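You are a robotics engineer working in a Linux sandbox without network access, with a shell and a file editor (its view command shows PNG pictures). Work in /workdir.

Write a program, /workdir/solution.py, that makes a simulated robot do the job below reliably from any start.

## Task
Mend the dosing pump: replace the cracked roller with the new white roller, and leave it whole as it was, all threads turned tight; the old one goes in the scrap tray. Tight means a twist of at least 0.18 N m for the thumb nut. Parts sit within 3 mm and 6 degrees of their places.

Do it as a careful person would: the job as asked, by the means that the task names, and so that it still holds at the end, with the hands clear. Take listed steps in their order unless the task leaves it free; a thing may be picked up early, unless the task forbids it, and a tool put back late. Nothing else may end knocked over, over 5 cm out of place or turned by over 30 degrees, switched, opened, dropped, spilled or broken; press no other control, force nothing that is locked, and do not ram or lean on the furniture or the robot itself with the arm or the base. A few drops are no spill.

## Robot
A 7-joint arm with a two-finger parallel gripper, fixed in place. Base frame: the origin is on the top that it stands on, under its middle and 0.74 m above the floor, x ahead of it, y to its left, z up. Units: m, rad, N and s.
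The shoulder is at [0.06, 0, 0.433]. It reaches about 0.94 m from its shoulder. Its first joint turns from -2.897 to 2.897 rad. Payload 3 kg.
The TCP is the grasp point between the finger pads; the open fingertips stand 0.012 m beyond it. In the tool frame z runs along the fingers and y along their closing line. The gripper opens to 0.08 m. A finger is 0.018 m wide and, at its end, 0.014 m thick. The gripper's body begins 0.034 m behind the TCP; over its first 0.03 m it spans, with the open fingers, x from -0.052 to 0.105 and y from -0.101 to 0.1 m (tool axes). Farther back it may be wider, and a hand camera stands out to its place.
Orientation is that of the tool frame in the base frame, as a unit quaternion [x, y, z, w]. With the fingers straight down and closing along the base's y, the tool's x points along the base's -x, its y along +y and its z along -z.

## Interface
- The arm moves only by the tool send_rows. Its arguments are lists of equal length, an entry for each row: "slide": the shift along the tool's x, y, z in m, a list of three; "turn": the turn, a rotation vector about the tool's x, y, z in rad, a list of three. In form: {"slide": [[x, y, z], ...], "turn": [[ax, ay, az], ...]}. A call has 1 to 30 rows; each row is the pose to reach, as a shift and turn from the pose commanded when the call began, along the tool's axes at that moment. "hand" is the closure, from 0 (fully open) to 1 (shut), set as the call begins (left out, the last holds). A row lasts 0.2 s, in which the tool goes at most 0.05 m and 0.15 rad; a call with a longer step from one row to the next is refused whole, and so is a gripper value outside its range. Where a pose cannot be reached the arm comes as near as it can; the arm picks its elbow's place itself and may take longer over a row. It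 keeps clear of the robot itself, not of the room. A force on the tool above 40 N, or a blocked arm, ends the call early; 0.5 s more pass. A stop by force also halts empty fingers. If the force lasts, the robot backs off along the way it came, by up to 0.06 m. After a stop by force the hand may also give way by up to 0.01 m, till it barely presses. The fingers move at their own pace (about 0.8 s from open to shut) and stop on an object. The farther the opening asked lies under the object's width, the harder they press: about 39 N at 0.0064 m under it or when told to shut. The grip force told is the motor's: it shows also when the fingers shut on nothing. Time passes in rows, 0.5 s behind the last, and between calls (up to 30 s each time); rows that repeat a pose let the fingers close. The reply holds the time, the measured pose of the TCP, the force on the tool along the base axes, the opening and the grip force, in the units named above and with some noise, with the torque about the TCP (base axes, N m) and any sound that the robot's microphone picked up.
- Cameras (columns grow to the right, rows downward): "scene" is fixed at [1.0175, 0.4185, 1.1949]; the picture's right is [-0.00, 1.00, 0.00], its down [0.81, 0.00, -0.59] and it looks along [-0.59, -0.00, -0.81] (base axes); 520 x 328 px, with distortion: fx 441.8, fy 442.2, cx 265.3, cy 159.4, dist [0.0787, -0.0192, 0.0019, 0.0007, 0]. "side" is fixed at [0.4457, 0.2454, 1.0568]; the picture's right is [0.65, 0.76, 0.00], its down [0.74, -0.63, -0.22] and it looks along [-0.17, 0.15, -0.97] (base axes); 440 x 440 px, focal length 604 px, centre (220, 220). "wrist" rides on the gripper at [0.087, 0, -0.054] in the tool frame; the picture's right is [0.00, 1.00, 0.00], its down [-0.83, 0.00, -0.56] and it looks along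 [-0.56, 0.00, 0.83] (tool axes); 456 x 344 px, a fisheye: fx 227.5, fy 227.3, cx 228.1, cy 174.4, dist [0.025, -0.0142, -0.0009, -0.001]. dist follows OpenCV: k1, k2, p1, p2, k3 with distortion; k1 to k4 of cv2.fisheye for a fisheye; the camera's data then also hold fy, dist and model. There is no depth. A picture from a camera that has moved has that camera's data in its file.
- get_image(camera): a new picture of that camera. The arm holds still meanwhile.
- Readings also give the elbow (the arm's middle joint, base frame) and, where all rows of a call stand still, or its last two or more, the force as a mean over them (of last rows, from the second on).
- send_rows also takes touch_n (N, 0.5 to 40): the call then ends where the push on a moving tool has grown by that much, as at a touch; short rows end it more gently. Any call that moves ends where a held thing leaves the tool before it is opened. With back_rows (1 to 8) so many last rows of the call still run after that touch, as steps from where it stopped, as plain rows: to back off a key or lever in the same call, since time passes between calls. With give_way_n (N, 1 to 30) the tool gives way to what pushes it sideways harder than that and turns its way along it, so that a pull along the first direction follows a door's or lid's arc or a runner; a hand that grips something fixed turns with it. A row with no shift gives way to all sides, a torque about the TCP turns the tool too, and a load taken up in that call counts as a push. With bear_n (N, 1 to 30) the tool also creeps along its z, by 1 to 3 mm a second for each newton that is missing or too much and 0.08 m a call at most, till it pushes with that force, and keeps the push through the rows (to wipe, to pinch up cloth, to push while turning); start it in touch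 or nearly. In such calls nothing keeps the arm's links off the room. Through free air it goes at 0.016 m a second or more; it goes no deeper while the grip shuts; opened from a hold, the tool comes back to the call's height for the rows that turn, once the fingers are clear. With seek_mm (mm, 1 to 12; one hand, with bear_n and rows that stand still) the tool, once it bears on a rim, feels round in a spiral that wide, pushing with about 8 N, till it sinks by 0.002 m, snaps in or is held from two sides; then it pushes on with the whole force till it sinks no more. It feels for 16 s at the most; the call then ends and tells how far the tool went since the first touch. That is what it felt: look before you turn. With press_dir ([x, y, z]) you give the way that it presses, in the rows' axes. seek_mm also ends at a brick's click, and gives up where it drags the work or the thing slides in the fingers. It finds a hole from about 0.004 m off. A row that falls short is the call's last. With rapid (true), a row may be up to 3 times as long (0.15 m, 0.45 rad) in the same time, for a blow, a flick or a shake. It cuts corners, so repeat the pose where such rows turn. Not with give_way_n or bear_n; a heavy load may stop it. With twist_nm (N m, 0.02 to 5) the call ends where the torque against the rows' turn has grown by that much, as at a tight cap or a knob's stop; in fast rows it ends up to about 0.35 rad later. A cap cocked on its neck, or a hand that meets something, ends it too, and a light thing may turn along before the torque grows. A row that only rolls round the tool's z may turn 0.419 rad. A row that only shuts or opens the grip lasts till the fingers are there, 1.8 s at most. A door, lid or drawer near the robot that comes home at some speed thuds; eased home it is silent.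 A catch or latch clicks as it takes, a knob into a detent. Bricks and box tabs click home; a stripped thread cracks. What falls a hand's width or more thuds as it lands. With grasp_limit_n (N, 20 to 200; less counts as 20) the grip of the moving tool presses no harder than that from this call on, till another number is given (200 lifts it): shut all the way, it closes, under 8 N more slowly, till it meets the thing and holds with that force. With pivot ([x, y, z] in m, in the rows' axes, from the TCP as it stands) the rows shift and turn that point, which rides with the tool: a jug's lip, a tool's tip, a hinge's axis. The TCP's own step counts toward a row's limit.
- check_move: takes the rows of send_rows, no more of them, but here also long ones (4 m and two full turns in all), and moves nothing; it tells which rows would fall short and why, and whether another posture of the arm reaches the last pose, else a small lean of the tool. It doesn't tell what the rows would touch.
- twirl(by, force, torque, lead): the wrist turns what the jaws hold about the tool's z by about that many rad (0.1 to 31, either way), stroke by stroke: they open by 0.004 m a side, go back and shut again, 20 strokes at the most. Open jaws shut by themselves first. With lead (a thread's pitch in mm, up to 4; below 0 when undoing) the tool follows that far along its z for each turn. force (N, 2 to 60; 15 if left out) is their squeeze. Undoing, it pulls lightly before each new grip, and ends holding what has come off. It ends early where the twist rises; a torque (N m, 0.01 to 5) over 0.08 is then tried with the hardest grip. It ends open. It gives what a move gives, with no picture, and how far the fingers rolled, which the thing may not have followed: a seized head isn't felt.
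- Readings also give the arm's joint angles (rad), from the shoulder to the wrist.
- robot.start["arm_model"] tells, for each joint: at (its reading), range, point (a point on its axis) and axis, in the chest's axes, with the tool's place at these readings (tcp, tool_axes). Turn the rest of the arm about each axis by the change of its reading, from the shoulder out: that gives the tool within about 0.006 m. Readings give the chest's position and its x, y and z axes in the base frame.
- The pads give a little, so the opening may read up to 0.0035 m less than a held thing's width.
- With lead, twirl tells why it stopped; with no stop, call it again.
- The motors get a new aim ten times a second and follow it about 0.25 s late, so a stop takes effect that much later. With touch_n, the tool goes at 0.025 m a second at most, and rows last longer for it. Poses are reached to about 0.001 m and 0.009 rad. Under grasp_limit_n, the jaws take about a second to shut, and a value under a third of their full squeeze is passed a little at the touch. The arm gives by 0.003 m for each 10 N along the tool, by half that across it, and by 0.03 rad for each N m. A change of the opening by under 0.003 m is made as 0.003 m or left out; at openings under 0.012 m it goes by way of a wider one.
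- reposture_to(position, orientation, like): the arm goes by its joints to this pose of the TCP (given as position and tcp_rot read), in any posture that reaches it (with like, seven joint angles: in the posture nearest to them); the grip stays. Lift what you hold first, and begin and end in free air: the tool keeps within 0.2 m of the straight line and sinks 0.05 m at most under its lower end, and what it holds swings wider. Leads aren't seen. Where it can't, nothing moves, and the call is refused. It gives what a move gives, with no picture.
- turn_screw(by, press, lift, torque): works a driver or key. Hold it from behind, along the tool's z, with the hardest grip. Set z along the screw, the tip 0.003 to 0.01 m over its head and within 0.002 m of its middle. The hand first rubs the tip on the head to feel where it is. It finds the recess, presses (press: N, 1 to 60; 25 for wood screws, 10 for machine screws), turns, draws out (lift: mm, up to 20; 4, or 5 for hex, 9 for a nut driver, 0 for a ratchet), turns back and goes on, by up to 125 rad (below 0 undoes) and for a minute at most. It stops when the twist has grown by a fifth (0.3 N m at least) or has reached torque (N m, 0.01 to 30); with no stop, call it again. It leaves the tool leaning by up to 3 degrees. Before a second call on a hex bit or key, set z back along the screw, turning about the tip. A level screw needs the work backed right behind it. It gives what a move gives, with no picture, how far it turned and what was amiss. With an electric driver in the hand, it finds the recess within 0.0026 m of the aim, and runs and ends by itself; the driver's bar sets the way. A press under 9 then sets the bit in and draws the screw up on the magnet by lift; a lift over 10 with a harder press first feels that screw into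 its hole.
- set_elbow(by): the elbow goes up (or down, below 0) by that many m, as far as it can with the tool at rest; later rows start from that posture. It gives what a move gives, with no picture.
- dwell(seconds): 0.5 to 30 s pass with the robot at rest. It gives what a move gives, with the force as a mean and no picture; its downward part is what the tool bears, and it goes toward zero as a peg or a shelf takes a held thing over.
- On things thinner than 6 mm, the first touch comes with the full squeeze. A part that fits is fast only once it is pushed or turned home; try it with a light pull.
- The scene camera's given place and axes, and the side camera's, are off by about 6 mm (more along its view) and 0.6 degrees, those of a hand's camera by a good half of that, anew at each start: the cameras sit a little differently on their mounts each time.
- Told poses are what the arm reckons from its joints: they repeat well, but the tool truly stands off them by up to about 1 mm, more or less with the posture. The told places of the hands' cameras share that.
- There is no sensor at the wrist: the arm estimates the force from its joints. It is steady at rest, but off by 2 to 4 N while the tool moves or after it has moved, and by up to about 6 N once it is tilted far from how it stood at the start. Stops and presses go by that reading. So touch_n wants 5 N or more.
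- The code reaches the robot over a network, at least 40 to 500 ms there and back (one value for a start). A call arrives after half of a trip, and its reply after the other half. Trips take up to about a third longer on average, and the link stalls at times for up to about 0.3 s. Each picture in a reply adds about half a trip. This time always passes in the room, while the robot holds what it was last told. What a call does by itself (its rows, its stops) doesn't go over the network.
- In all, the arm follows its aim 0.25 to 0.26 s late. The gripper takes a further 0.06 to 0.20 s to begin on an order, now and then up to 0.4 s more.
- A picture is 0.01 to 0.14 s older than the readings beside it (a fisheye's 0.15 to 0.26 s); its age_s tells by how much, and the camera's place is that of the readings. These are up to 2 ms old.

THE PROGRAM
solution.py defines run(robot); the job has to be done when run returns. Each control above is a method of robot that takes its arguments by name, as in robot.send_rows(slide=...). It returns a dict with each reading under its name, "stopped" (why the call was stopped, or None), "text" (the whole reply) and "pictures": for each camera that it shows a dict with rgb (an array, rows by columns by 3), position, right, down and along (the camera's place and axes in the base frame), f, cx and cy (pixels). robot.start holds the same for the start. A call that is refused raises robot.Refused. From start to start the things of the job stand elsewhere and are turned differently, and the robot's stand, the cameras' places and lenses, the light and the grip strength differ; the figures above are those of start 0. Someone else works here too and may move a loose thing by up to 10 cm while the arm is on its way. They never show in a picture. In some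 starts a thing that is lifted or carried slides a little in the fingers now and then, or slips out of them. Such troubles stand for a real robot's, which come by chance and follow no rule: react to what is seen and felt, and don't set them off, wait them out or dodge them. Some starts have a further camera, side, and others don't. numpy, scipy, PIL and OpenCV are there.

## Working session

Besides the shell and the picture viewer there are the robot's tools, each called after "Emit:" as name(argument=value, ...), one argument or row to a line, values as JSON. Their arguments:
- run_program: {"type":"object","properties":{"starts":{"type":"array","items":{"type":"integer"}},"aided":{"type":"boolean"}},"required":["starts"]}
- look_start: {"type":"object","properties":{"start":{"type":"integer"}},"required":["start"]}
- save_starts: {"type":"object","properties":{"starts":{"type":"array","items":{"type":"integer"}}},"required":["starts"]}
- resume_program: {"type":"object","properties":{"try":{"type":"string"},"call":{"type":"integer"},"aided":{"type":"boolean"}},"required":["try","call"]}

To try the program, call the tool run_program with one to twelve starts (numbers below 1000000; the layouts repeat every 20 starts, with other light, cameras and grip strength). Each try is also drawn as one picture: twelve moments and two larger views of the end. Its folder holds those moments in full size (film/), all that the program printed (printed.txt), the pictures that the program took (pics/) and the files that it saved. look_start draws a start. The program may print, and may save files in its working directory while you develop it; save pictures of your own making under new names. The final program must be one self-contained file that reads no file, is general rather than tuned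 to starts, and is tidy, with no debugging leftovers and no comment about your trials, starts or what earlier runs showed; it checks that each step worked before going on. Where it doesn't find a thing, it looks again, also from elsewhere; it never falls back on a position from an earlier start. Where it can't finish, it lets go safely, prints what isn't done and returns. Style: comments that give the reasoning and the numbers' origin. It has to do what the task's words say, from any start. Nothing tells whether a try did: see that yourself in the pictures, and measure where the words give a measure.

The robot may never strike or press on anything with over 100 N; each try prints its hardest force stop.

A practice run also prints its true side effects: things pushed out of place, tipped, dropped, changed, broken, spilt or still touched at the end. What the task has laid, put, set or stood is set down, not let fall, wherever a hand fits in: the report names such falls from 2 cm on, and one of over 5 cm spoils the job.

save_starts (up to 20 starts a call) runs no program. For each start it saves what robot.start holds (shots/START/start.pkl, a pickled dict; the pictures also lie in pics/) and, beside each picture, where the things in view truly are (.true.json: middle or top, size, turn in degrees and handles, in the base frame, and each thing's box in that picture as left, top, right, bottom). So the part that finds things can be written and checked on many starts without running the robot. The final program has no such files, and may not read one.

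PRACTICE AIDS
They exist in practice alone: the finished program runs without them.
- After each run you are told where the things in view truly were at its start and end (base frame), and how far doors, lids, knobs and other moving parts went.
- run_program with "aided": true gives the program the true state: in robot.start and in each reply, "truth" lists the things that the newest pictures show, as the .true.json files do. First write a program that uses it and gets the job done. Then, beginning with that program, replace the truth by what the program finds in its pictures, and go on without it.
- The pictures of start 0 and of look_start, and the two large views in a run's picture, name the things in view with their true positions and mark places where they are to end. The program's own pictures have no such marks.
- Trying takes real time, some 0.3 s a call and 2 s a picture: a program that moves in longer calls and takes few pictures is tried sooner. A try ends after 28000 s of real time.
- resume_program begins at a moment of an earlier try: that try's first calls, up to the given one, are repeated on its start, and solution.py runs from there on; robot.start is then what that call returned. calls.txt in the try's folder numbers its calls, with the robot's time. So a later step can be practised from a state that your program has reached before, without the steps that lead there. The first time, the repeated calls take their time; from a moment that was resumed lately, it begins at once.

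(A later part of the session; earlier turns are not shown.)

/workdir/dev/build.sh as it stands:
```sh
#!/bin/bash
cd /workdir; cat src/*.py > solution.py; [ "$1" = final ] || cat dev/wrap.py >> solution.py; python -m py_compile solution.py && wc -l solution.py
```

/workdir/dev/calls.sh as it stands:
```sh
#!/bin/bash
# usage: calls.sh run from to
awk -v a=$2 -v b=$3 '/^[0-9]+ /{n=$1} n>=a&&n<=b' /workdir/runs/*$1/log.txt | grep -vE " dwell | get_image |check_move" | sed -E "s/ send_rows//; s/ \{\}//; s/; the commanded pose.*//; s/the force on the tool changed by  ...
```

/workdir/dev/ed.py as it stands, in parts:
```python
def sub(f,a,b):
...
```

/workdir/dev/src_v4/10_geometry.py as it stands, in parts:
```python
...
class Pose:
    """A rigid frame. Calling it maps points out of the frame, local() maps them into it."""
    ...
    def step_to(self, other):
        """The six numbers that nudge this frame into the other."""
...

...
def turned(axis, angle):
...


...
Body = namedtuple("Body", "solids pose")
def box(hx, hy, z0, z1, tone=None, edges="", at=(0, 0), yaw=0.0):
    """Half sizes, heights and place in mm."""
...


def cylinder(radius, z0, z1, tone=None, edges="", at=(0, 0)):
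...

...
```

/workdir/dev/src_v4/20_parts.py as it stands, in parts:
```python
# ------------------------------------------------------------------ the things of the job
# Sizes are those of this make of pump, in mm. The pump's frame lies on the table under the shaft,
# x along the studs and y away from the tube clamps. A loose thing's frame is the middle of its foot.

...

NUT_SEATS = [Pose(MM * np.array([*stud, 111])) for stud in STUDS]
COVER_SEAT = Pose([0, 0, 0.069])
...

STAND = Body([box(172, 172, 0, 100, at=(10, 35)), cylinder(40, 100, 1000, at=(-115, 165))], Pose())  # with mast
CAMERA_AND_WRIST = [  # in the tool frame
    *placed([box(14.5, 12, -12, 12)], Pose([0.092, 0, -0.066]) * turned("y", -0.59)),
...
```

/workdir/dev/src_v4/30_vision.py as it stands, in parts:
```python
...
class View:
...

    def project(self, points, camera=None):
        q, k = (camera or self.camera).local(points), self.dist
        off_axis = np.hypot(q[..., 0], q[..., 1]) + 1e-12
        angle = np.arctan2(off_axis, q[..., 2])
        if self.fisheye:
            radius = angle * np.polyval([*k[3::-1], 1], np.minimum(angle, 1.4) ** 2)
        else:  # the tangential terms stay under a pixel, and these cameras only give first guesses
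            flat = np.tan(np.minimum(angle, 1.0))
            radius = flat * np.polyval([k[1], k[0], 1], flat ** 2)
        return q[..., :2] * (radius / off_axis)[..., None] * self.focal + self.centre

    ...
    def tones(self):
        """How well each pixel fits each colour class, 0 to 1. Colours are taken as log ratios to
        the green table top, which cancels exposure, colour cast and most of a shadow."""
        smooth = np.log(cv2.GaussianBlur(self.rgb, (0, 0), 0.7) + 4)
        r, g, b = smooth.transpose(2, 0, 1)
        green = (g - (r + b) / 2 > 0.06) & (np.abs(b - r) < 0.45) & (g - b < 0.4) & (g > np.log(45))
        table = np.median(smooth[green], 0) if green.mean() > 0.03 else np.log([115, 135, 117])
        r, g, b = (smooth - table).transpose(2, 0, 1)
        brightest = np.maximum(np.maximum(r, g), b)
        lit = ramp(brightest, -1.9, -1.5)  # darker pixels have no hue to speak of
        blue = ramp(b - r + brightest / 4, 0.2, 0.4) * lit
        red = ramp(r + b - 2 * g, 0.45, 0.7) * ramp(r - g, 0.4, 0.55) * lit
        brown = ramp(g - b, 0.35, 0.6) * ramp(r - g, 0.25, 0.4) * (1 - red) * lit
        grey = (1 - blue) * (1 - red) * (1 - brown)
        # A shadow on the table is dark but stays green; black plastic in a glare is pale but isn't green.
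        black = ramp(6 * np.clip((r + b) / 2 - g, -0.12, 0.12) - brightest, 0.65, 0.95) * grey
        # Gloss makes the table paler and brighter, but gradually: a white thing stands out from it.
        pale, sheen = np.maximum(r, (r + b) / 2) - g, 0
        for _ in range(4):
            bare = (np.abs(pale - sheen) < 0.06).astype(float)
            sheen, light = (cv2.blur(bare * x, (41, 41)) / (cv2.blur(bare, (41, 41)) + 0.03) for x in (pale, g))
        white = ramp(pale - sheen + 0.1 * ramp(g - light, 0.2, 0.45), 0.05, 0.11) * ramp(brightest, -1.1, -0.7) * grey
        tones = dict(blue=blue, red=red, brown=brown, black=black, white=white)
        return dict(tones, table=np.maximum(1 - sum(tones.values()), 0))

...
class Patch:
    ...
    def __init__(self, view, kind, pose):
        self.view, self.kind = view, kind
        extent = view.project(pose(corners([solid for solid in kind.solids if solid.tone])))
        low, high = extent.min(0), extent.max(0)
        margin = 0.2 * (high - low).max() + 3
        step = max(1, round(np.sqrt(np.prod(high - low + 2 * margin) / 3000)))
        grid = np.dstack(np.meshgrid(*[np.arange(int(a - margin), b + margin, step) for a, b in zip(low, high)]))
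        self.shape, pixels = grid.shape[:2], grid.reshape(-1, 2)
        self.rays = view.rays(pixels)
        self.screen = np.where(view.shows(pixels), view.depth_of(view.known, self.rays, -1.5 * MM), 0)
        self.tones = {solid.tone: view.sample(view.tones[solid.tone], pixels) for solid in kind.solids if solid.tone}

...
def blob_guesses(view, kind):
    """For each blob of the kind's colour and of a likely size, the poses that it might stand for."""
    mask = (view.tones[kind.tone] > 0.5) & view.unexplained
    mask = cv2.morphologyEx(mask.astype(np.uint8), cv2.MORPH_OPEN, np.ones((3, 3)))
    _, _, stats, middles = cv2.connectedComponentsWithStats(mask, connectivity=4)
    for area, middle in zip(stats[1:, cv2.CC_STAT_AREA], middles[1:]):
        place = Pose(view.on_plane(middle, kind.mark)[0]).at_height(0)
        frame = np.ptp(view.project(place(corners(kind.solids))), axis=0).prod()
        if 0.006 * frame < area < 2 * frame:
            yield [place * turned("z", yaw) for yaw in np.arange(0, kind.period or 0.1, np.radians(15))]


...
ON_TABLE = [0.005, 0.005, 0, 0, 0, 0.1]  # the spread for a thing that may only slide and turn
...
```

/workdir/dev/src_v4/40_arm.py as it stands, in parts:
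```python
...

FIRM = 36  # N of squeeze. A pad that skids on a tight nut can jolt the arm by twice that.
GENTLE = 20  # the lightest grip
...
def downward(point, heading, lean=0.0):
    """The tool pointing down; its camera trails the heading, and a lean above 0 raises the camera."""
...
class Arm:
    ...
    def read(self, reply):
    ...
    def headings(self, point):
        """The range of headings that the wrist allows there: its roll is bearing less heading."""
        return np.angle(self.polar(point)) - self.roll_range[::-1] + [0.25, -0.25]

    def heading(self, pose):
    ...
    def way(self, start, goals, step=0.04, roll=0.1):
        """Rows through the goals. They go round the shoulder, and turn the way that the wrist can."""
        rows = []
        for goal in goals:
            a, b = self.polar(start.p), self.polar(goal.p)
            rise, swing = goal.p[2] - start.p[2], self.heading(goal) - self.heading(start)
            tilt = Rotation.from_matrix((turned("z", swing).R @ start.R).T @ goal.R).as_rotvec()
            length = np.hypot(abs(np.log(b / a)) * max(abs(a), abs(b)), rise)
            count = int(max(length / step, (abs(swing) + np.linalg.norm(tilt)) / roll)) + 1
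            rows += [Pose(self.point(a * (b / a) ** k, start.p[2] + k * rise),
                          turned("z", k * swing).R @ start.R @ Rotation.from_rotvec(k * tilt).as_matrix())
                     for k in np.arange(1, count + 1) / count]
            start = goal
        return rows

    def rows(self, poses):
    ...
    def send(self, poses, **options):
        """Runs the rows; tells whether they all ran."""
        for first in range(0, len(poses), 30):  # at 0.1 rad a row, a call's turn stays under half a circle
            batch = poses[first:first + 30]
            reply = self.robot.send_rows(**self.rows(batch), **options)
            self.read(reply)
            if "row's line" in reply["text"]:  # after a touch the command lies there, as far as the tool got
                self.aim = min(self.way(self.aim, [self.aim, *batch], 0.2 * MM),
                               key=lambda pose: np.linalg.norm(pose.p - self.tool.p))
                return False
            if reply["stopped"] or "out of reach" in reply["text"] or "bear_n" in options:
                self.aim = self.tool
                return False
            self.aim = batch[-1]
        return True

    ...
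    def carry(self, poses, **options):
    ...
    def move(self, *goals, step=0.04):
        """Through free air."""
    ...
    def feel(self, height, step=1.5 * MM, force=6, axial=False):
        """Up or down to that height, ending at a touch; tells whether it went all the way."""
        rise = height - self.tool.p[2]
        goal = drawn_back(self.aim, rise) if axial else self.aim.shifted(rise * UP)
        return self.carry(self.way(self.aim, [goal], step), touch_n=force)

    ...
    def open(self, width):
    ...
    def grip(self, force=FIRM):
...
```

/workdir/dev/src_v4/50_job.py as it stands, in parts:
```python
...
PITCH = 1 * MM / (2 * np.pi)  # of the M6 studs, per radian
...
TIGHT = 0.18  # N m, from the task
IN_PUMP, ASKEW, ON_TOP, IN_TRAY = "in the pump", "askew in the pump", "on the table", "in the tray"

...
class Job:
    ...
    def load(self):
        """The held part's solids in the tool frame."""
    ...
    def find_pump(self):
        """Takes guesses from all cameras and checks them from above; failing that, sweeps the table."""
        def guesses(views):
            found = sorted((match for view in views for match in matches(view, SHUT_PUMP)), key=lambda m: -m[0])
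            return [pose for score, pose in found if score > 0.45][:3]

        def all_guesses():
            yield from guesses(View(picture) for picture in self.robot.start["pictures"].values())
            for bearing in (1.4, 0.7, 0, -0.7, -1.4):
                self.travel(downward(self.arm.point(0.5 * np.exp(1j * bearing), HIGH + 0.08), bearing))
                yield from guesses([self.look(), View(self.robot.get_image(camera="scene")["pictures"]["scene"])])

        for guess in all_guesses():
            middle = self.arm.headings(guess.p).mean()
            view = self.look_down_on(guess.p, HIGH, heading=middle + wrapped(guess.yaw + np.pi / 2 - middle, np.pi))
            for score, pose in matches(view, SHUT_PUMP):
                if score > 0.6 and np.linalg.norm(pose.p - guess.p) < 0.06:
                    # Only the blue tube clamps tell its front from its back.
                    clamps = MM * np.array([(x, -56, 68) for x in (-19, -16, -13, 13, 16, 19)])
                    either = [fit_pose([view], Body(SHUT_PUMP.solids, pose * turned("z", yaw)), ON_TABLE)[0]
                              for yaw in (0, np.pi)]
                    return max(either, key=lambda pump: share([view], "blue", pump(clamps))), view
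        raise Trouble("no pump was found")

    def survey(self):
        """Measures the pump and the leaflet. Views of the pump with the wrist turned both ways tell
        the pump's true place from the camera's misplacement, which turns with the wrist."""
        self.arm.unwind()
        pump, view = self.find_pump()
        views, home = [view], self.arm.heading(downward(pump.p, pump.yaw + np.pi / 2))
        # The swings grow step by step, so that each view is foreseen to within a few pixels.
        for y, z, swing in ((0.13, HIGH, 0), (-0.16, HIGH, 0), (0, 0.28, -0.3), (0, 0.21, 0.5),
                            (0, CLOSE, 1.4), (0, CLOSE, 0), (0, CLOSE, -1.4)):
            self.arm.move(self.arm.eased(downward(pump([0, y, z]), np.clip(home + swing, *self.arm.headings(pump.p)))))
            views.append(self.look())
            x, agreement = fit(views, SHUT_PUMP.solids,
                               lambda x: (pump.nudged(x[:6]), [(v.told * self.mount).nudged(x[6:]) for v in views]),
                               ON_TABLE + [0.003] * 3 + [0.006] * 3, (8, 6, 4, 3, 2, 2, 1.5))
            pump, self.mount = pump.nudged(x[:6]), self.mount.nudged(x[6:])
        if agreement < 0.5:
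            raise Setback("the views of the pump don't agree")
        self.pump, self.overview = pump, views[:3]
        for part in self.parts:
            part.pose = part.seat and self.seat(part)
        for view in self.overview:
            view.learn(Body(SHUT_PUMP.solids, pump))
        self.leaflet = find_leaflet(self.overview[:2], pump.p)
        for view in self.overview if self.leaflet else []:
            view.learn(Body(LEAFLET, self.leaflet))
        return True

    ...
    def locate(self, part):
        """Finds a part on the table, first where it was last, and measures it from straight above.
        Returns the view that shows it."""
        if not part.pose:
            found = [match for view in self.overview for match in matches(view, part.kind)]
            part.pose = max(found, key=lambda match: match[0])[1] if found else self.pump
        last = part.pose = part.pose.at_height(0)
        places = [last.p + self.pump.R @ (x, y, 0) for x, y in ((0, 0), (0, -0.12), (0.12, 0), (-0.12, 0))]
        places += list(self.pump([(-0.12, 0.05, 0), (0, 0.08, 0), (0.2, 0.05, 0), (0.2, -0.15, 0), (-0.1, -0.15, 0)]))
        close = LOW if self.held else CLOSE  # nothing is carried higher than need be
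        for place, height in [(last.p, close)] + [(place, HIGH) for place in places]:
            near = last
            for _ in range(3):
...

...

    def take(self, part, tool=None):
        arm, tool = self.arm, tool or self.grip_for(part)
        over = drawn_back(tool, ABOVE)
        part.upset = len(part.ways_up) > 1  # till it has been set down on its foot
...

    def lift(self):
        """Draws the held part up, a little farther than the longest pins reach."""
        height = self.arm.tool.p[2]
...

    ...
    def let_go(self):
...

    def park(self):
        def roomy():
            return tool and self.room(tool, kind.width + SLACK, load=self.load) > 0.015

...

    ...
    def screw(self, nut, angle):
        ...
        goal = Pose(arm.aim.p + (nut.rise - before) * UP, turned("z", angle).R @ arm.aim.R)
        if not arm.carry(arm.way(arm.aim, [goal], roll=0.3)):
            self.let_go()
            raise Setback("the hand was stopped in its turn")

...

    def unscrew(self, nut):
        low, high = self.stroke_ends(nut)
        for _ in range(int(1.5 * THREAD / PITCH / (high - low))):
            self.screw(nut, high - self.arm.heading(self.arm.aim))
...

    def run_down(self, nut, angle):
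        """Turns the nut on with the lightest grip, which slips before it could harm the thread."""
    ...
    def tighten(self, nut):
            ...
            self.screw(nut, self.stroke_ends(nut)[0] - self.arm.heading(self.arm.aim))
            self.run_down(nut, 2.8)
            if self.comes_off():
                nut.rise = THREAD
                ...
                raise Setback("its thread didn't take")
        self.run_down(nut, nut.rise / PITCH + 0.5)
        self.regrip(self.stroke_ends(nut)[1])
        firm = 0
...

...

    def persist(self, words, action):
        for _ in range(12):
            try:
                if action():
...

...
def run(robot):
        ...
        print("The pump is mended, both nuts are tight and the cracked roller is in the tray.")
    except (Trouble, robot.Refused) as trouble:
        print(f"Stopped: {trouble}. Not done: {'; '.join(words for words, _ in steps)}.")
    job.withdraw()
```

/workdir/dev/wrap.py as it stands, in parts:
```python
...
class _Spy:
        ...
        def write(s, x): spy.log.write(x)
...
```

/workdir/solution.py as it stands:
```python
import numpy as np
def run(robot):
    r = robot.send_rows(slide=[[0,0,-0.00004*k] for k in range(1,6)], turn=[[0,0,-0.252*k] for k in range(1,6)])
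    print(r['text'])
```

```bash
cd /workdir && cat src/*.py > solution.py && python - <<'E'
import pickle,base64,zlib
blob=base64.b64encode(zlib.compress(pickle.dumps(pickle.load(open('shots/0/start.pkl','rb'))['arm_model']))).decode()
open('solution.py','a').write(f'''
def run(robot):
    import base64, zlib, pickle
    robot.start = dict(robot.start, arm_model=pickle.loads(zlib.decompress(base64.b64decode("{blob}"))))
    arm = Arm(robot); p = arm.tool.p.copy(); h = arm.heading(arm.tool); rng = np.random.default_rng(0)
    n = {{}}
    for i in range(400):
        mode = ('fast', 'slow')[i % 2]
        angles = np.arange(1, 4) * 0.25 if mode == 'fast' else np.r_[np.arange(1, 7) * 0.06, 0.55, 0.75]
        a0 = arm.aim
        r = robot.send_rows(**arm.rows([Pose(a0.p, turned('z', a).R @ a0.R) for a in angles]), touch_n=14)
        arm.read(r); arm.aim = arm.tool
        n.setdefault(mode, []).append(bool(r['stopped']))
        if r['stopped']: print(i, mode, r['stopped'][:70], np.round((arm.tool.p - p) * 1000, 1), r['ft_force'])
        arm.send(arm.way(arm.aim, [downward(p, h - 0.12)], roll=0.3))
        arm.open(0.038)
        arm.aim = arm.tool
        arm.send(arm.way(arm.aim, [downward(p + [*rng.normal(0, 0.0004, 2), 0], h)], roll=0.3))
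        arm.grip()
    print({{k: (sum(v), len(v)) for k, v in n.items()}})
''')
E
```

```text
(no output)
```

Emit:
resume_program(
  try="033_start314",
  call=123,
  aided=true,
)

```text
start 314: the program crashed; ended at 592 s after 292 calls; force stops 3, the hardest at 50 N; side effects: dp nut2 is still touched; picture: runs/035_start314/film.png
truly, at the start (base frame, m): white roller middle [0.227, 0.508, 0.073], turned 45.0 degrees; white roller middle [0.238, 0.468, 0.073], turned 45.0 degrees; white roller middle [0.203, 0.356, 0.013], turned 150.0 degrees; roller spider middle [0.24, 0.496, 0.095], turned 45.0 degrees; pump cover middle [0.244, 0.491, 0.098], turned 45.0 degrees; thumb nut middle [0.197, 0.445, 0.119], turned 45.0 degrees; thumb nut middle [0.291, 0.538, 0.119], turned 45.0 degrees; cracked roller middle [0.267, 0.498, 0.073], turned 45.0 degrees; scrap tray top [0.45, 0.655, 0.004], turned -64.0 degrees
truly, at the end (base frame, m): white roller middle [0.227, 0.508, 0.073], turned 45.0 degrees; white roller middle [0.238, 0.468, 0.073], turned 45.0 degrees; white roller middle [0.203, 0.356, 0.013], turned 150.0 degrees; roller spider middle [0.24, 0.496, 0.095], turned 45.0 degrees; pump cover middle [0.244, 0.491, 0.098], turned 45.0 degrees; thumb nut middle [0.343, 0.392, 0.008], turned 47.0 degrees; thumb nut middle [0.291, 0.538, 0.119], turned 30.0 degrees; cracked roller middle [0.267, 0.498, 0.073], turned 45.0 degrees; scrap tray top [0.45, 0.655, 0.004], turned -64.0 degrees; scrap tray middle [0.45, 0.655, 0.011], turned -64.0 degrees; pump leaflet middle [0.119, 0.689, 0.133], turned 38.0 degrees
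20 fast stopped in row 3: the force on the tool changed by as much as was aske [-0.3  0.2  0.4] [-1.1, -0.8, -1.1]
58 fast stopped in row 3: the force on the tool changed by as much as was aske [11.7 -5.5 -0.7] [4.2, -4.4, -0.3]
Traceback (most recent call last):
  File "solution.py", line 1364, in run
    arm.send(arm.way(arm.aim, [downward(p, h - 0.12)], roll=0.3))
    ~~~~~~~~^^^^^^^^^^^^^^^^^^^^^^^^^^^^^^^^^^^^^^^^^^^^^^^^^^^^^
  File "solution.py", line 677, in send
    reply = self.robot.send_rows(**self.rows(batch), **options)
Refused: row 1 steps farther than a row can; nothing moved
```

```bash
cd /workdir && cat src/*.py > solution.py && python - <<'E'
import pickle,base64,zlib
blob=base64.b64encode(zlib.compress(pickle.dumps(pickle.load(open('shots/0/start.pkl','rb'))['arm_model']))).decode()
open('solution.py','a').write(f'''
def run(robot):
    import base64, zlib, pickle
    robot.start = dict(robot.start, arm_model=pickle.loads(zlib.decompress(base64.b64decode("{blob}"))))
    arm = Arm(robot); p = arm.tool.p.copy(); h = arm.heading(arm.tool); rng = np.random.default_rng(0)
    n = {{}}
    def turn(mode, angles):
        a0 = arm.aim; rows = [Pose(a0.p, turned('z', a).R @ a0.R) for a in angles]
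        r = robot.send_rows(**arm.rows(rows), touch_n=14); arm.read(r)
        arm.aim = Pose(a0.p, arm.tool.R) if r['stopped'] else rows[-1]
        if 'now the measured' in r['text']: arm.aim = arm.tool
        n.setdefault(mode, []).append(bool(r['stopped']))
        if r['stopped']: print(i, mode, r['stopped'][8:72], np.round((arm.tool.p - p) * 1000, 1), round(arm.heading(arm.tool) - h, 2), r['ft_force'])
        return not r['stopped']
    def reset(hh):
        arm.open(0.038)
        goal = downward(p + [*rng.normal(0, 0.0003, 2), 0], hh)
        arm.move(goal)
        for _ in range(8):
            if np.linalg.norm(arm.tool.step_to(goal) * [1, 1, 1, .1, .1, .1]) > 0.0012: arm.move(goal)
        arm.grip()
    for i in range(300):
        mode = ('fast', 'slow')[i % 2]
        if not turn(mode, np.arange(1, 4) * 0.25 if mode == 'fast' else np.r_[np.arange(1, 7) * 0.06, 0.55, 0.75]):
            hh = arm.heading(arm.tool); reset(hh); arm.move(downward(arm.aim.p, h + 0.75))
        turn('tighten', -np.arange(1, 9) * 0.11)
        reset(h)
    print({{k: (sum(v), len(v)) for k, v in n.items()}})
''')
E
```

```text
(no output)
```

Emit:
resume_program(
  try="033_start314",
  call=123,
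  aided=true,
)

```text
start 314: the program ran to its end; ended at 2449 s after 1513 calls; force stops 1, the hardest at 48 N; side effects: dp nut2 is still touched; picture: runs/036_start314/film.png
truly, at the start (base frame, m): white roller middle [0.227, 0.508, 0.073], turned 45.0 degrees; white roller middle [0.238, 0.468, 0.073], turned 45.0 degrees; white roller middle [0.203, 0.356, 0.013], turned 150.0 degrees; roller spider middle [0.24, 0.496, 0.095], turned 45.0 degrees; pump cover middle [0.244, 0.491, 0.098], turned 45.0 degrees; thumb nut middle [0.197, 0.445, 0.119], turned 45.0 degrees; thumb nut middle [0.291, 0.538, 0.119], turned 45.0 degrees; cracked roller middle [0.267, 0.498, 0.073], turned 45.0 degrees; scrap tray top [0.45, 0.655, 0.004], turned -64.0 degrees
truly, at the end (base frame, m): white roller middle [0.227, 0.508, 0.073], turned 45.0 degrees; white roller middle [0.238, 0.468, 0.073], turned 45.0 degrees; white roller middle [0.203, 0.356, 0.013], turned 150.0 degrees; roller spider middle [0.24, 0.496, 0.095], turned 45.0 degrees; pump cover middle [0.243, 0.491, 0.098], turned 45.0 degrees; thumb nut middle [0.343, 0.392, 0.008], turned 47.0 degrees; thumb nut middle [0.291, 0.538, 0.119], turned 27.0 degrees; cracked roller middle [0.267, 0.498, 0.073], turned 45.0 degrees; scrap tray top [0.45, 0.655, 0.004], turned -64.0 degrees; pump leaflet middle [0.119, 0.689, 0.133], turned 38.0 degrees; scrap tray middle [0.45, 0.655, 0.011], turned -64.0 degrees
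15 slow in row 8: the force on the tool changed by as much as was asked; [-0.5  0.3  0.4] 0.41 [-1.1, 0.4, -0.3]
22 fast in row 3: the force on the tool passed its limit at 48 N (the re [-0.1  0.   2.6] 0.39 [-0.7, -1.7, -1.1]
297 slow in row 8: the force on the tool changed by as much as was asked; [0.3 0.1 0.4] 0.63 [-0.1, -1.7, 0.6]
{'fast': (1, 150), 'tighten': (0, 300), 'slow': (2, 150)}
```

```bash
cd /workdir && sed -i "s/for i in range(300):/for i in range(450):/; s/mode = ('fast', 'slow')\[i % 2\]/mode = 'slow'/; s/np.r_\[np.arange(1, 7) \* 0.06, 0.55, 0.75\]/np.arange(1, 16) * 0.05/" solution.py && tail -8 solution.py
```

```text
        arm.grip()
    for i in range(450):
        mode = 'slow'
        if not turn(mode, np.arange(1, 4) * 0.25 if mode == 'fast' else np.arange(1, 16) * 0.05):
            hh = arm.heading(arm.tool); reset(hh); arm.move(downward(arm.aim.p, h + 0.75))
        turn('tighten', -np.arange(1, 9) * 0.11)
        reset(h)
    print({k: (sum(v), len(v)) for k, v in n.items()})
```

Emit:
resume_program(
  try="033_start314",
  call=123,
  aided=true,
)

```text
start 314: the program ran to its end; ended at 4406 s after 2255 calls; force stops 0; side effects: dp nut2 is still touched; picture: runs/037_start314/film.png
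truly, at the start (base frame, m): white roller middle [0.227, 0.508, 0.073], turned 45.0 degrees; white roller middle [0.238, 0.468, 0.073], turned 45.0 degrees; white roller middle [0.203, 0.356, 0.013], turned 150.0 degrees; roller spider middle [0.24, 0.496, 0.095], turned 45.0 degrees; pump cover middle [0.244, 0.491, 0.098], turned 45.0 degrees; thumb nut middle [0.197, 0.445, 0.119], turned 45.0 degrees; thumb nut middle [0.291, 0.538, 0.119], turned 45.0 degrees; cracked roller middle [0.267, 0.498, 0.073], turned 45.0 degrees; scrap tray top [0.45, 0.655, 0.004], turned -64.0 degrees
truly, at the end (base frame, m): white roller middle [0.227, 0.508, 0.073], turned 45.0 degrees; white roller middle [0.238, 0.468, 0.073], turned 45.0 degrees; white roller middle [0.203, 0.356, 0.013], turned 150.0 degrees; roller spider middle [0.24, 0.496, 0.095], turned 45.0 degrees; pump cover middle [0.244, 0.491, 0.098], turned 45.0 degrees; thumb nut middle [0.343, 0.392, 0.008], turned 47.0 degrees; thumb nut middle [0.291, 0.538, 0.119], turned 27.0 degrees; cracked roller middle [0.267, 0.498, 0.073], turned 45.0 degrees; scrap tray top [0.45, 0.655, 0.004], turned -64.0 degrees; pump leaflet middle [0.119, 0.689, 0.133], turned 38.0 degrees; scrap tray middle [0.45, 0.655, 0.011], turned -64.0 degrees
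{'slow': (0, 450), 'tighten': (0, 450)}
```

```bash
cd /workdir && cat dev/ed.py && python - <<'E'
exec(open('dev/ed.py').read())
sub('5','''        if not arm.carry(arm.way(arm.aim, [goal], roll=0.3)):
            self.let_go()''','''        roll = 0.05 if before == 0 < angle else 0.3  # a nut that is jerked off its seat can jolt the arm
        if not arm.carry(arm.way(arm.aim, [goal], roll=roll)):
            self.let_go()''')
sub('4','''FIRM = 36  # N of squeeze. A pad that skids on a tight nut can jolt the arm by twice that.''',
'''FIRM = 36  # N of squeeze. The pads slip at twice that, so no jolt through them comes near 100 N.''')
E
python dev/resume.py 022_start227 452 "screw the left thumb nut"; sh dev/calls.sh 022_start227 436 452 200
```

```text
def sub(f,a,b):
    f={'1':'src/10_geometry.py','2':'src/20_parts.py','3':'src/30_vision.py','4':'src/40_arm.py','5':'src/50_job.py'}.get(f,f)
    s=open(f).read(); assert s.count(a)==1,(f,a,s.count(a)); open(f,'w').write(s.replace(a,b))
1406 solution.py
   take [0.1,0.5]
   fill 1.00
438 fasten>take>home_in n=5 p=[0.4136,0.3935,0.0382] j7=-1.171 F=[1.0,-1.1,0.8] T=[-0.03,0.01,0.04] w=0.0378 g=0.0 
439 fasten>take>home_in n=5 p=[0.4134,0.3932,0.0374] j7=-1.169 F=[1.8,-1.4,0.8] T=[0.34,0.28,0.01] w=0.0378 g=0.1 
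440 fasten>take>feel n=11 {touch_n: 8} p=[0.4139,0.3931,0.0165] j7=-1.159 F=[1.9,-1.4,0.8] T=[0.3,0.23,-0.05] w=0.0378 g=0.1 
441 fasten>take>grip n=1 {hand: 1.0,lim: 200} p=[0.4138,0.393,0.0162] j7=-1.159 F=[1.8,-1.5,0.7] T=[0.31,0.2,-0.03] w=0.0264 g=45.1 
442 fasten>lift>feel n=8 {touch_n: 28} p=[0.4136,0.3927,0.0524] j7=-1.175 F=[1.2,-0.2,0.9] T=[-0.11,0.12,-0.11] w=0.0264 g=45.2 
444 fasten>install>slip_on>travel>move n=23 p=[0.3688,0.414,0.158] j7=-0.744 F=[1.1,-0.5,-1.1] T=[0.11,0.07,0.03] w=0.0 g=35.0 heard: thud | stopped in row 9: the held thing left the tool
While trying to screw the left thumb nut on tight: it slipped out of the fingers.
445 back_off>open n=1 {hand: 0.863} p=[0.3688,0.4141,0.1579] j7=-0.742 F=[1.3,-0.6,-0.9] T=[0.11,0.16,-0.09] w=0.011 g=0.0 
446 back_off n=7 {touch_n: 20} p=[0.3689,0.4141,0.1876] j7=-0.773 F=[-0.2,-0.1,-0.8] T=[0.01,-0.07,-0.09] w=0.011 g=0.0 
447 fasten>find>locate>look_down_on>travel>move n=10 p=[0.3334,0.4489,0.1601] j7=-1.058 F=[1.1,-2.2,-0.1] T=[0.21,0.16,-0.08] w=0.011 g=0.0 
450 fasten>find>locate>look_down_on>travel>move n=6 p=[0.337,0.4844,0.16] j7=-1.035 F=[0.9,-1.4,0.8] T=[-0.03,0.11,-0.08] w=0.011 g=0.0 
   FOUND left thumb nut on the table
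```

Emit:
resume_program(
  try="022_start227",
  call=446,
  aided=true,
)

```text
start 227: the program ran to its end; ended at 1318 s after 226 calls; force stops 0; side effects: none; picture: runs/038_start227/film.png
truly, at the start (base frame, m): white roller middle [0.298, 0.508, 0.073], turned 45.0 degrees; white roller middle [0.309, 0.468, 0.073], turned 45.0 degrees; white roller middle [0.476, 0.548, 0.013], turned -166.0 degrees; roller spider middle [0.31, 0.496, 0.095], turned 45.0 degrees; pump cover middle [0.315, 0.491, 0.098], turned 45.0 degrees; thumb nut middle [0.268, 0.445, 0.119], turned 45.0 degrees; thumb nut middle [0.361, 0.538, 0.119], turned 45.0 degrees; cracked roller middle [0.338, 0.498, 0.073], turned 45.0 degrees; scrap tray top [0.51, 0.691, 0.004], turned -115.0 degrees; pump leaflet middle [0.138, 0.578, 0.133], turned 38.0 degrees
truly, at the end (base frame, m): white roller middle [0.298, 0.508, 0.073], turned 45.0 degrees; white roller middle [0.309, 0.468, 0.073], turned 45.0 degrees; white roller middle [0.338, 0.498, 0.073], turned -122.0 degrees; roller spider middle [0.311, 0.496, 0.095], turned 45.0 degrees; pump cover middle [0.315, 0.491, 0.098], turned 45.0 degrees; thumb nut middle [0.268, 0.445, 0.119], turned 136.0 degrees; thumb nut middle [0.361, 0.538, 0.119], turned -48.0 degrees; cracked roller middle [0.474, 0.675, 0.017], turned 97.0 degrees; scrap tray top [0.504, 0.693, 0.004], turned -115.0 degrees; scrap tray middle [0.504, 0.693, 0.011], turned -115.0 degrees; pump leaflet middle [0.138, 0.578, 0.133], turned 38.0 degrees
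returned 226 calls, cpu 24 | screw the left thumb nut on tight: it isn't where it was. The pump is mended
```

```bash
cd /workdir && cat > src/00_head.py <<'E'
"""Mends the dosing pump: swaps its cracked roller for the new white one.

The pump is found in the pictures, and the wrist camera is calibrated on it. The thumb nuts, the
cover and the roller spider come off and are set down on bare table; the cracked roller goes into
the scrap tray; the new roller, the spider, the cover and the nuts go on, and each nut is turned
until its twist is felt.

Each step is a loop of looking where the part is and bringing it on from there, which ends only
when the part is seen in its place. The same loop deals with a part that someone has moved, or that
has slipped from the fingers: it is found again, stood up if it has toppled, and taken anew.
Units are m, rad and N unless a comment says otherwise.
"""
E
python - <<'E'
exec(open('dev/ed.py').read())
sub('2','''# Sizes are those of this make of pump, in mm. The pump's frame lies on the table under the shaft,
# x along the studs and y away from the tube clamps. A loose thing's frame is the middle of its foot.''',
'''# Sizes are those of this make of pump, in mm, as close pictures and the jaws measure them. The pump's
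# frame lies on the table under the shaft, x along the studs and y away from the tube clamps. A loose
# thing's frame is the middle of its foot.''')
sub('2','''NUT_SEATS = [Pose''','''# Where each part's foot sits in the whole pump.
NUT_SEATS = [Pose''')
sub('2','''STAND = Body([box(172, 172, 0, 100, at=(10, 35)), cylinder(40, 100, 1000, at=(-115, 165))], Pose())  # with mast
CAMERA_AND_WRIST = [  # in the tool frame''','''# The robot's own parts: its stand and mast in the base frame, what lies behind the hand in the tool frame.
STAND = Body([box(172, 172, 0, 100, at=(10, 35)), cylinder(40, 100, 1000, at=(-115, 165))], Pose())
CAMERA_AND_WRIST = [''')
sub('3','''    def project(self, points, camera=None):
''','''    def project(self, points, camera=None):
        """By OpenCV's lens models. Angles are capped outside the picture, where their series fold back."""
''')
sub('3','''        the green table top, which cancels exposure, colour cast and most of a shadow."""''',
'''        the green table top, which cancels exposure, colour cast and most of a shadow. Each ramp spans
        the gap between a part's colour and the nearest other one on the table."""''')
sub('3','''        step = max(1, round(np.sqrt(np.prod(high - low + 2 * margin) / 3000)))
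''','''        step = max(1, round(np.sqrt(np.prod(high - low + 2 * margin) / 3000)))  # so many pixels are enough
''')
sub('3','''        if 0.006 * frame < area < 2 * frame:
''','''        if 0.006 * frame < area < 2 * frame:  # the knob alone is about a hundredth of the pump's frame
''')
sub('4','''        """The range of headings that the wrist allows there: its roll is bearing less heading."""''',
'''        """The range of headings that the wrist allows there: its roll is about bearing less heading."""''')
sub('4','''        """Rows through the goals. They go round the shoulder, and turn the way that the wrist can."""''',
'''        """Rows through the goals, within a row's limits of 0.05 m and 0.15 rad. They go round the shoulder,
        and turn the way that the wrist can."""''')
sub('4','''        for first in range(0, len(poses), 30):  # at 0.1 rad a row, a call's turn stays under half a circle''',
'''        for first in range(0, len(poses), 30):  # the most that a call takes''')
sub('4','''        """Up or down to that height, ending at a touch; tells whether it went all the way."""''',
'''        """Up or down to that height, ending at a touch; tells whether it went all the way. The force
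        reading is off by up to 4 N in motion, so less than 6 N is no touch."""''')
sub('5','''        """Takes guesses from all cameras and checks them from above; failing that, sweeps the table."""''',
'''        """Takes guesses from all cameras and checks them from above; failing that, sweeps the table.
        A far camera's guess may be a poor likeness; the view from above has to be a good one."""''')
sub('5','''                               ON_TABLE + [0.003] * 3 + [0.006] * 3, (8, 6, 4, 3, 2, 2, 1.5))''',
'''                               ON_TABLE + MOUNT_PLAY, (8, 6, 4, 3, 2, 2, 1.5))''')
sub('5','''IN_PUMP, ASKEW''','''MOUNT_PLAY = [0.003] * 3 + [0.006] * 3  # the wrist camera's stated misplacement: 3 mm and a third of a degree
IN_PUMP, ASKEW''')
sub('5','''        places = [last.p + self.pump.R @ (x, y, 0)''','''        # Someone may have moved it by 0.1 m, and after a fall it may be anywhere round the pump.
        places = [last.p + self.pump.R @ (x, y, 0)''')
sub('5','''    def take(self, part, tool=None):
''','''    def take(self, part, tool=None):
        """Grips the part, and checks by the jaws' opening that they hold it."""
''')
sub('5','''        """Draws the held part up, a little farther than the longest pins reach."""''',
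'''        """Draws the held part up, a little farther than the longest pins reach. A push fit may take 25 N."""''')
sub('5','''    def park(self):
''','''    def park(self):
        """Sets the held part down on the table, at a place that a fresh look shows to be bare."""
''')
sub('5','''    def unscrew(self, nut):
''','''    def unscrew(self, nut):
        """Stroke by stroke till the nut is felt to be free; gives up after half as many again as are due."""
''')
sub('5','''            self.run_down(nut, 2.8)
''','''            self.run_down(nut, 2.8)  # with that it has had over half a turn, and should hold
''')
sub('5','''        self.run_down(nut, nut.rise / PITCH + 0.5)
''','''        self.run_down(nut, nut.rise / PITCH + 0.5)  # the twist builds up over the last half radian
''')
sub('5','''    def persist(self, words, action):
''','''    def persist(self, words, action):
        """Repeats the action till it is done. A fallen part can take six rounds; twice that are allowed."""
''')
sub('5','''    except (Trouble, robot.Refused) as trouble:
        print(f"Stopped''','''    except Exception as trouble:  # whatever the cause, the hand is to end empty and clear
        print(f"Stopped''')
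E
dev/build.sh; cat src/*.py | awk 'length>120' ; cat src/*.py | grep -n -i -E "trial|start [0-9]|earlier run|debug|todo"; python -m pyflakes <(cat src/*.py) 2>&1 | head
```

```text
1424 solution.py
python3.13: No module named pyflakes
```

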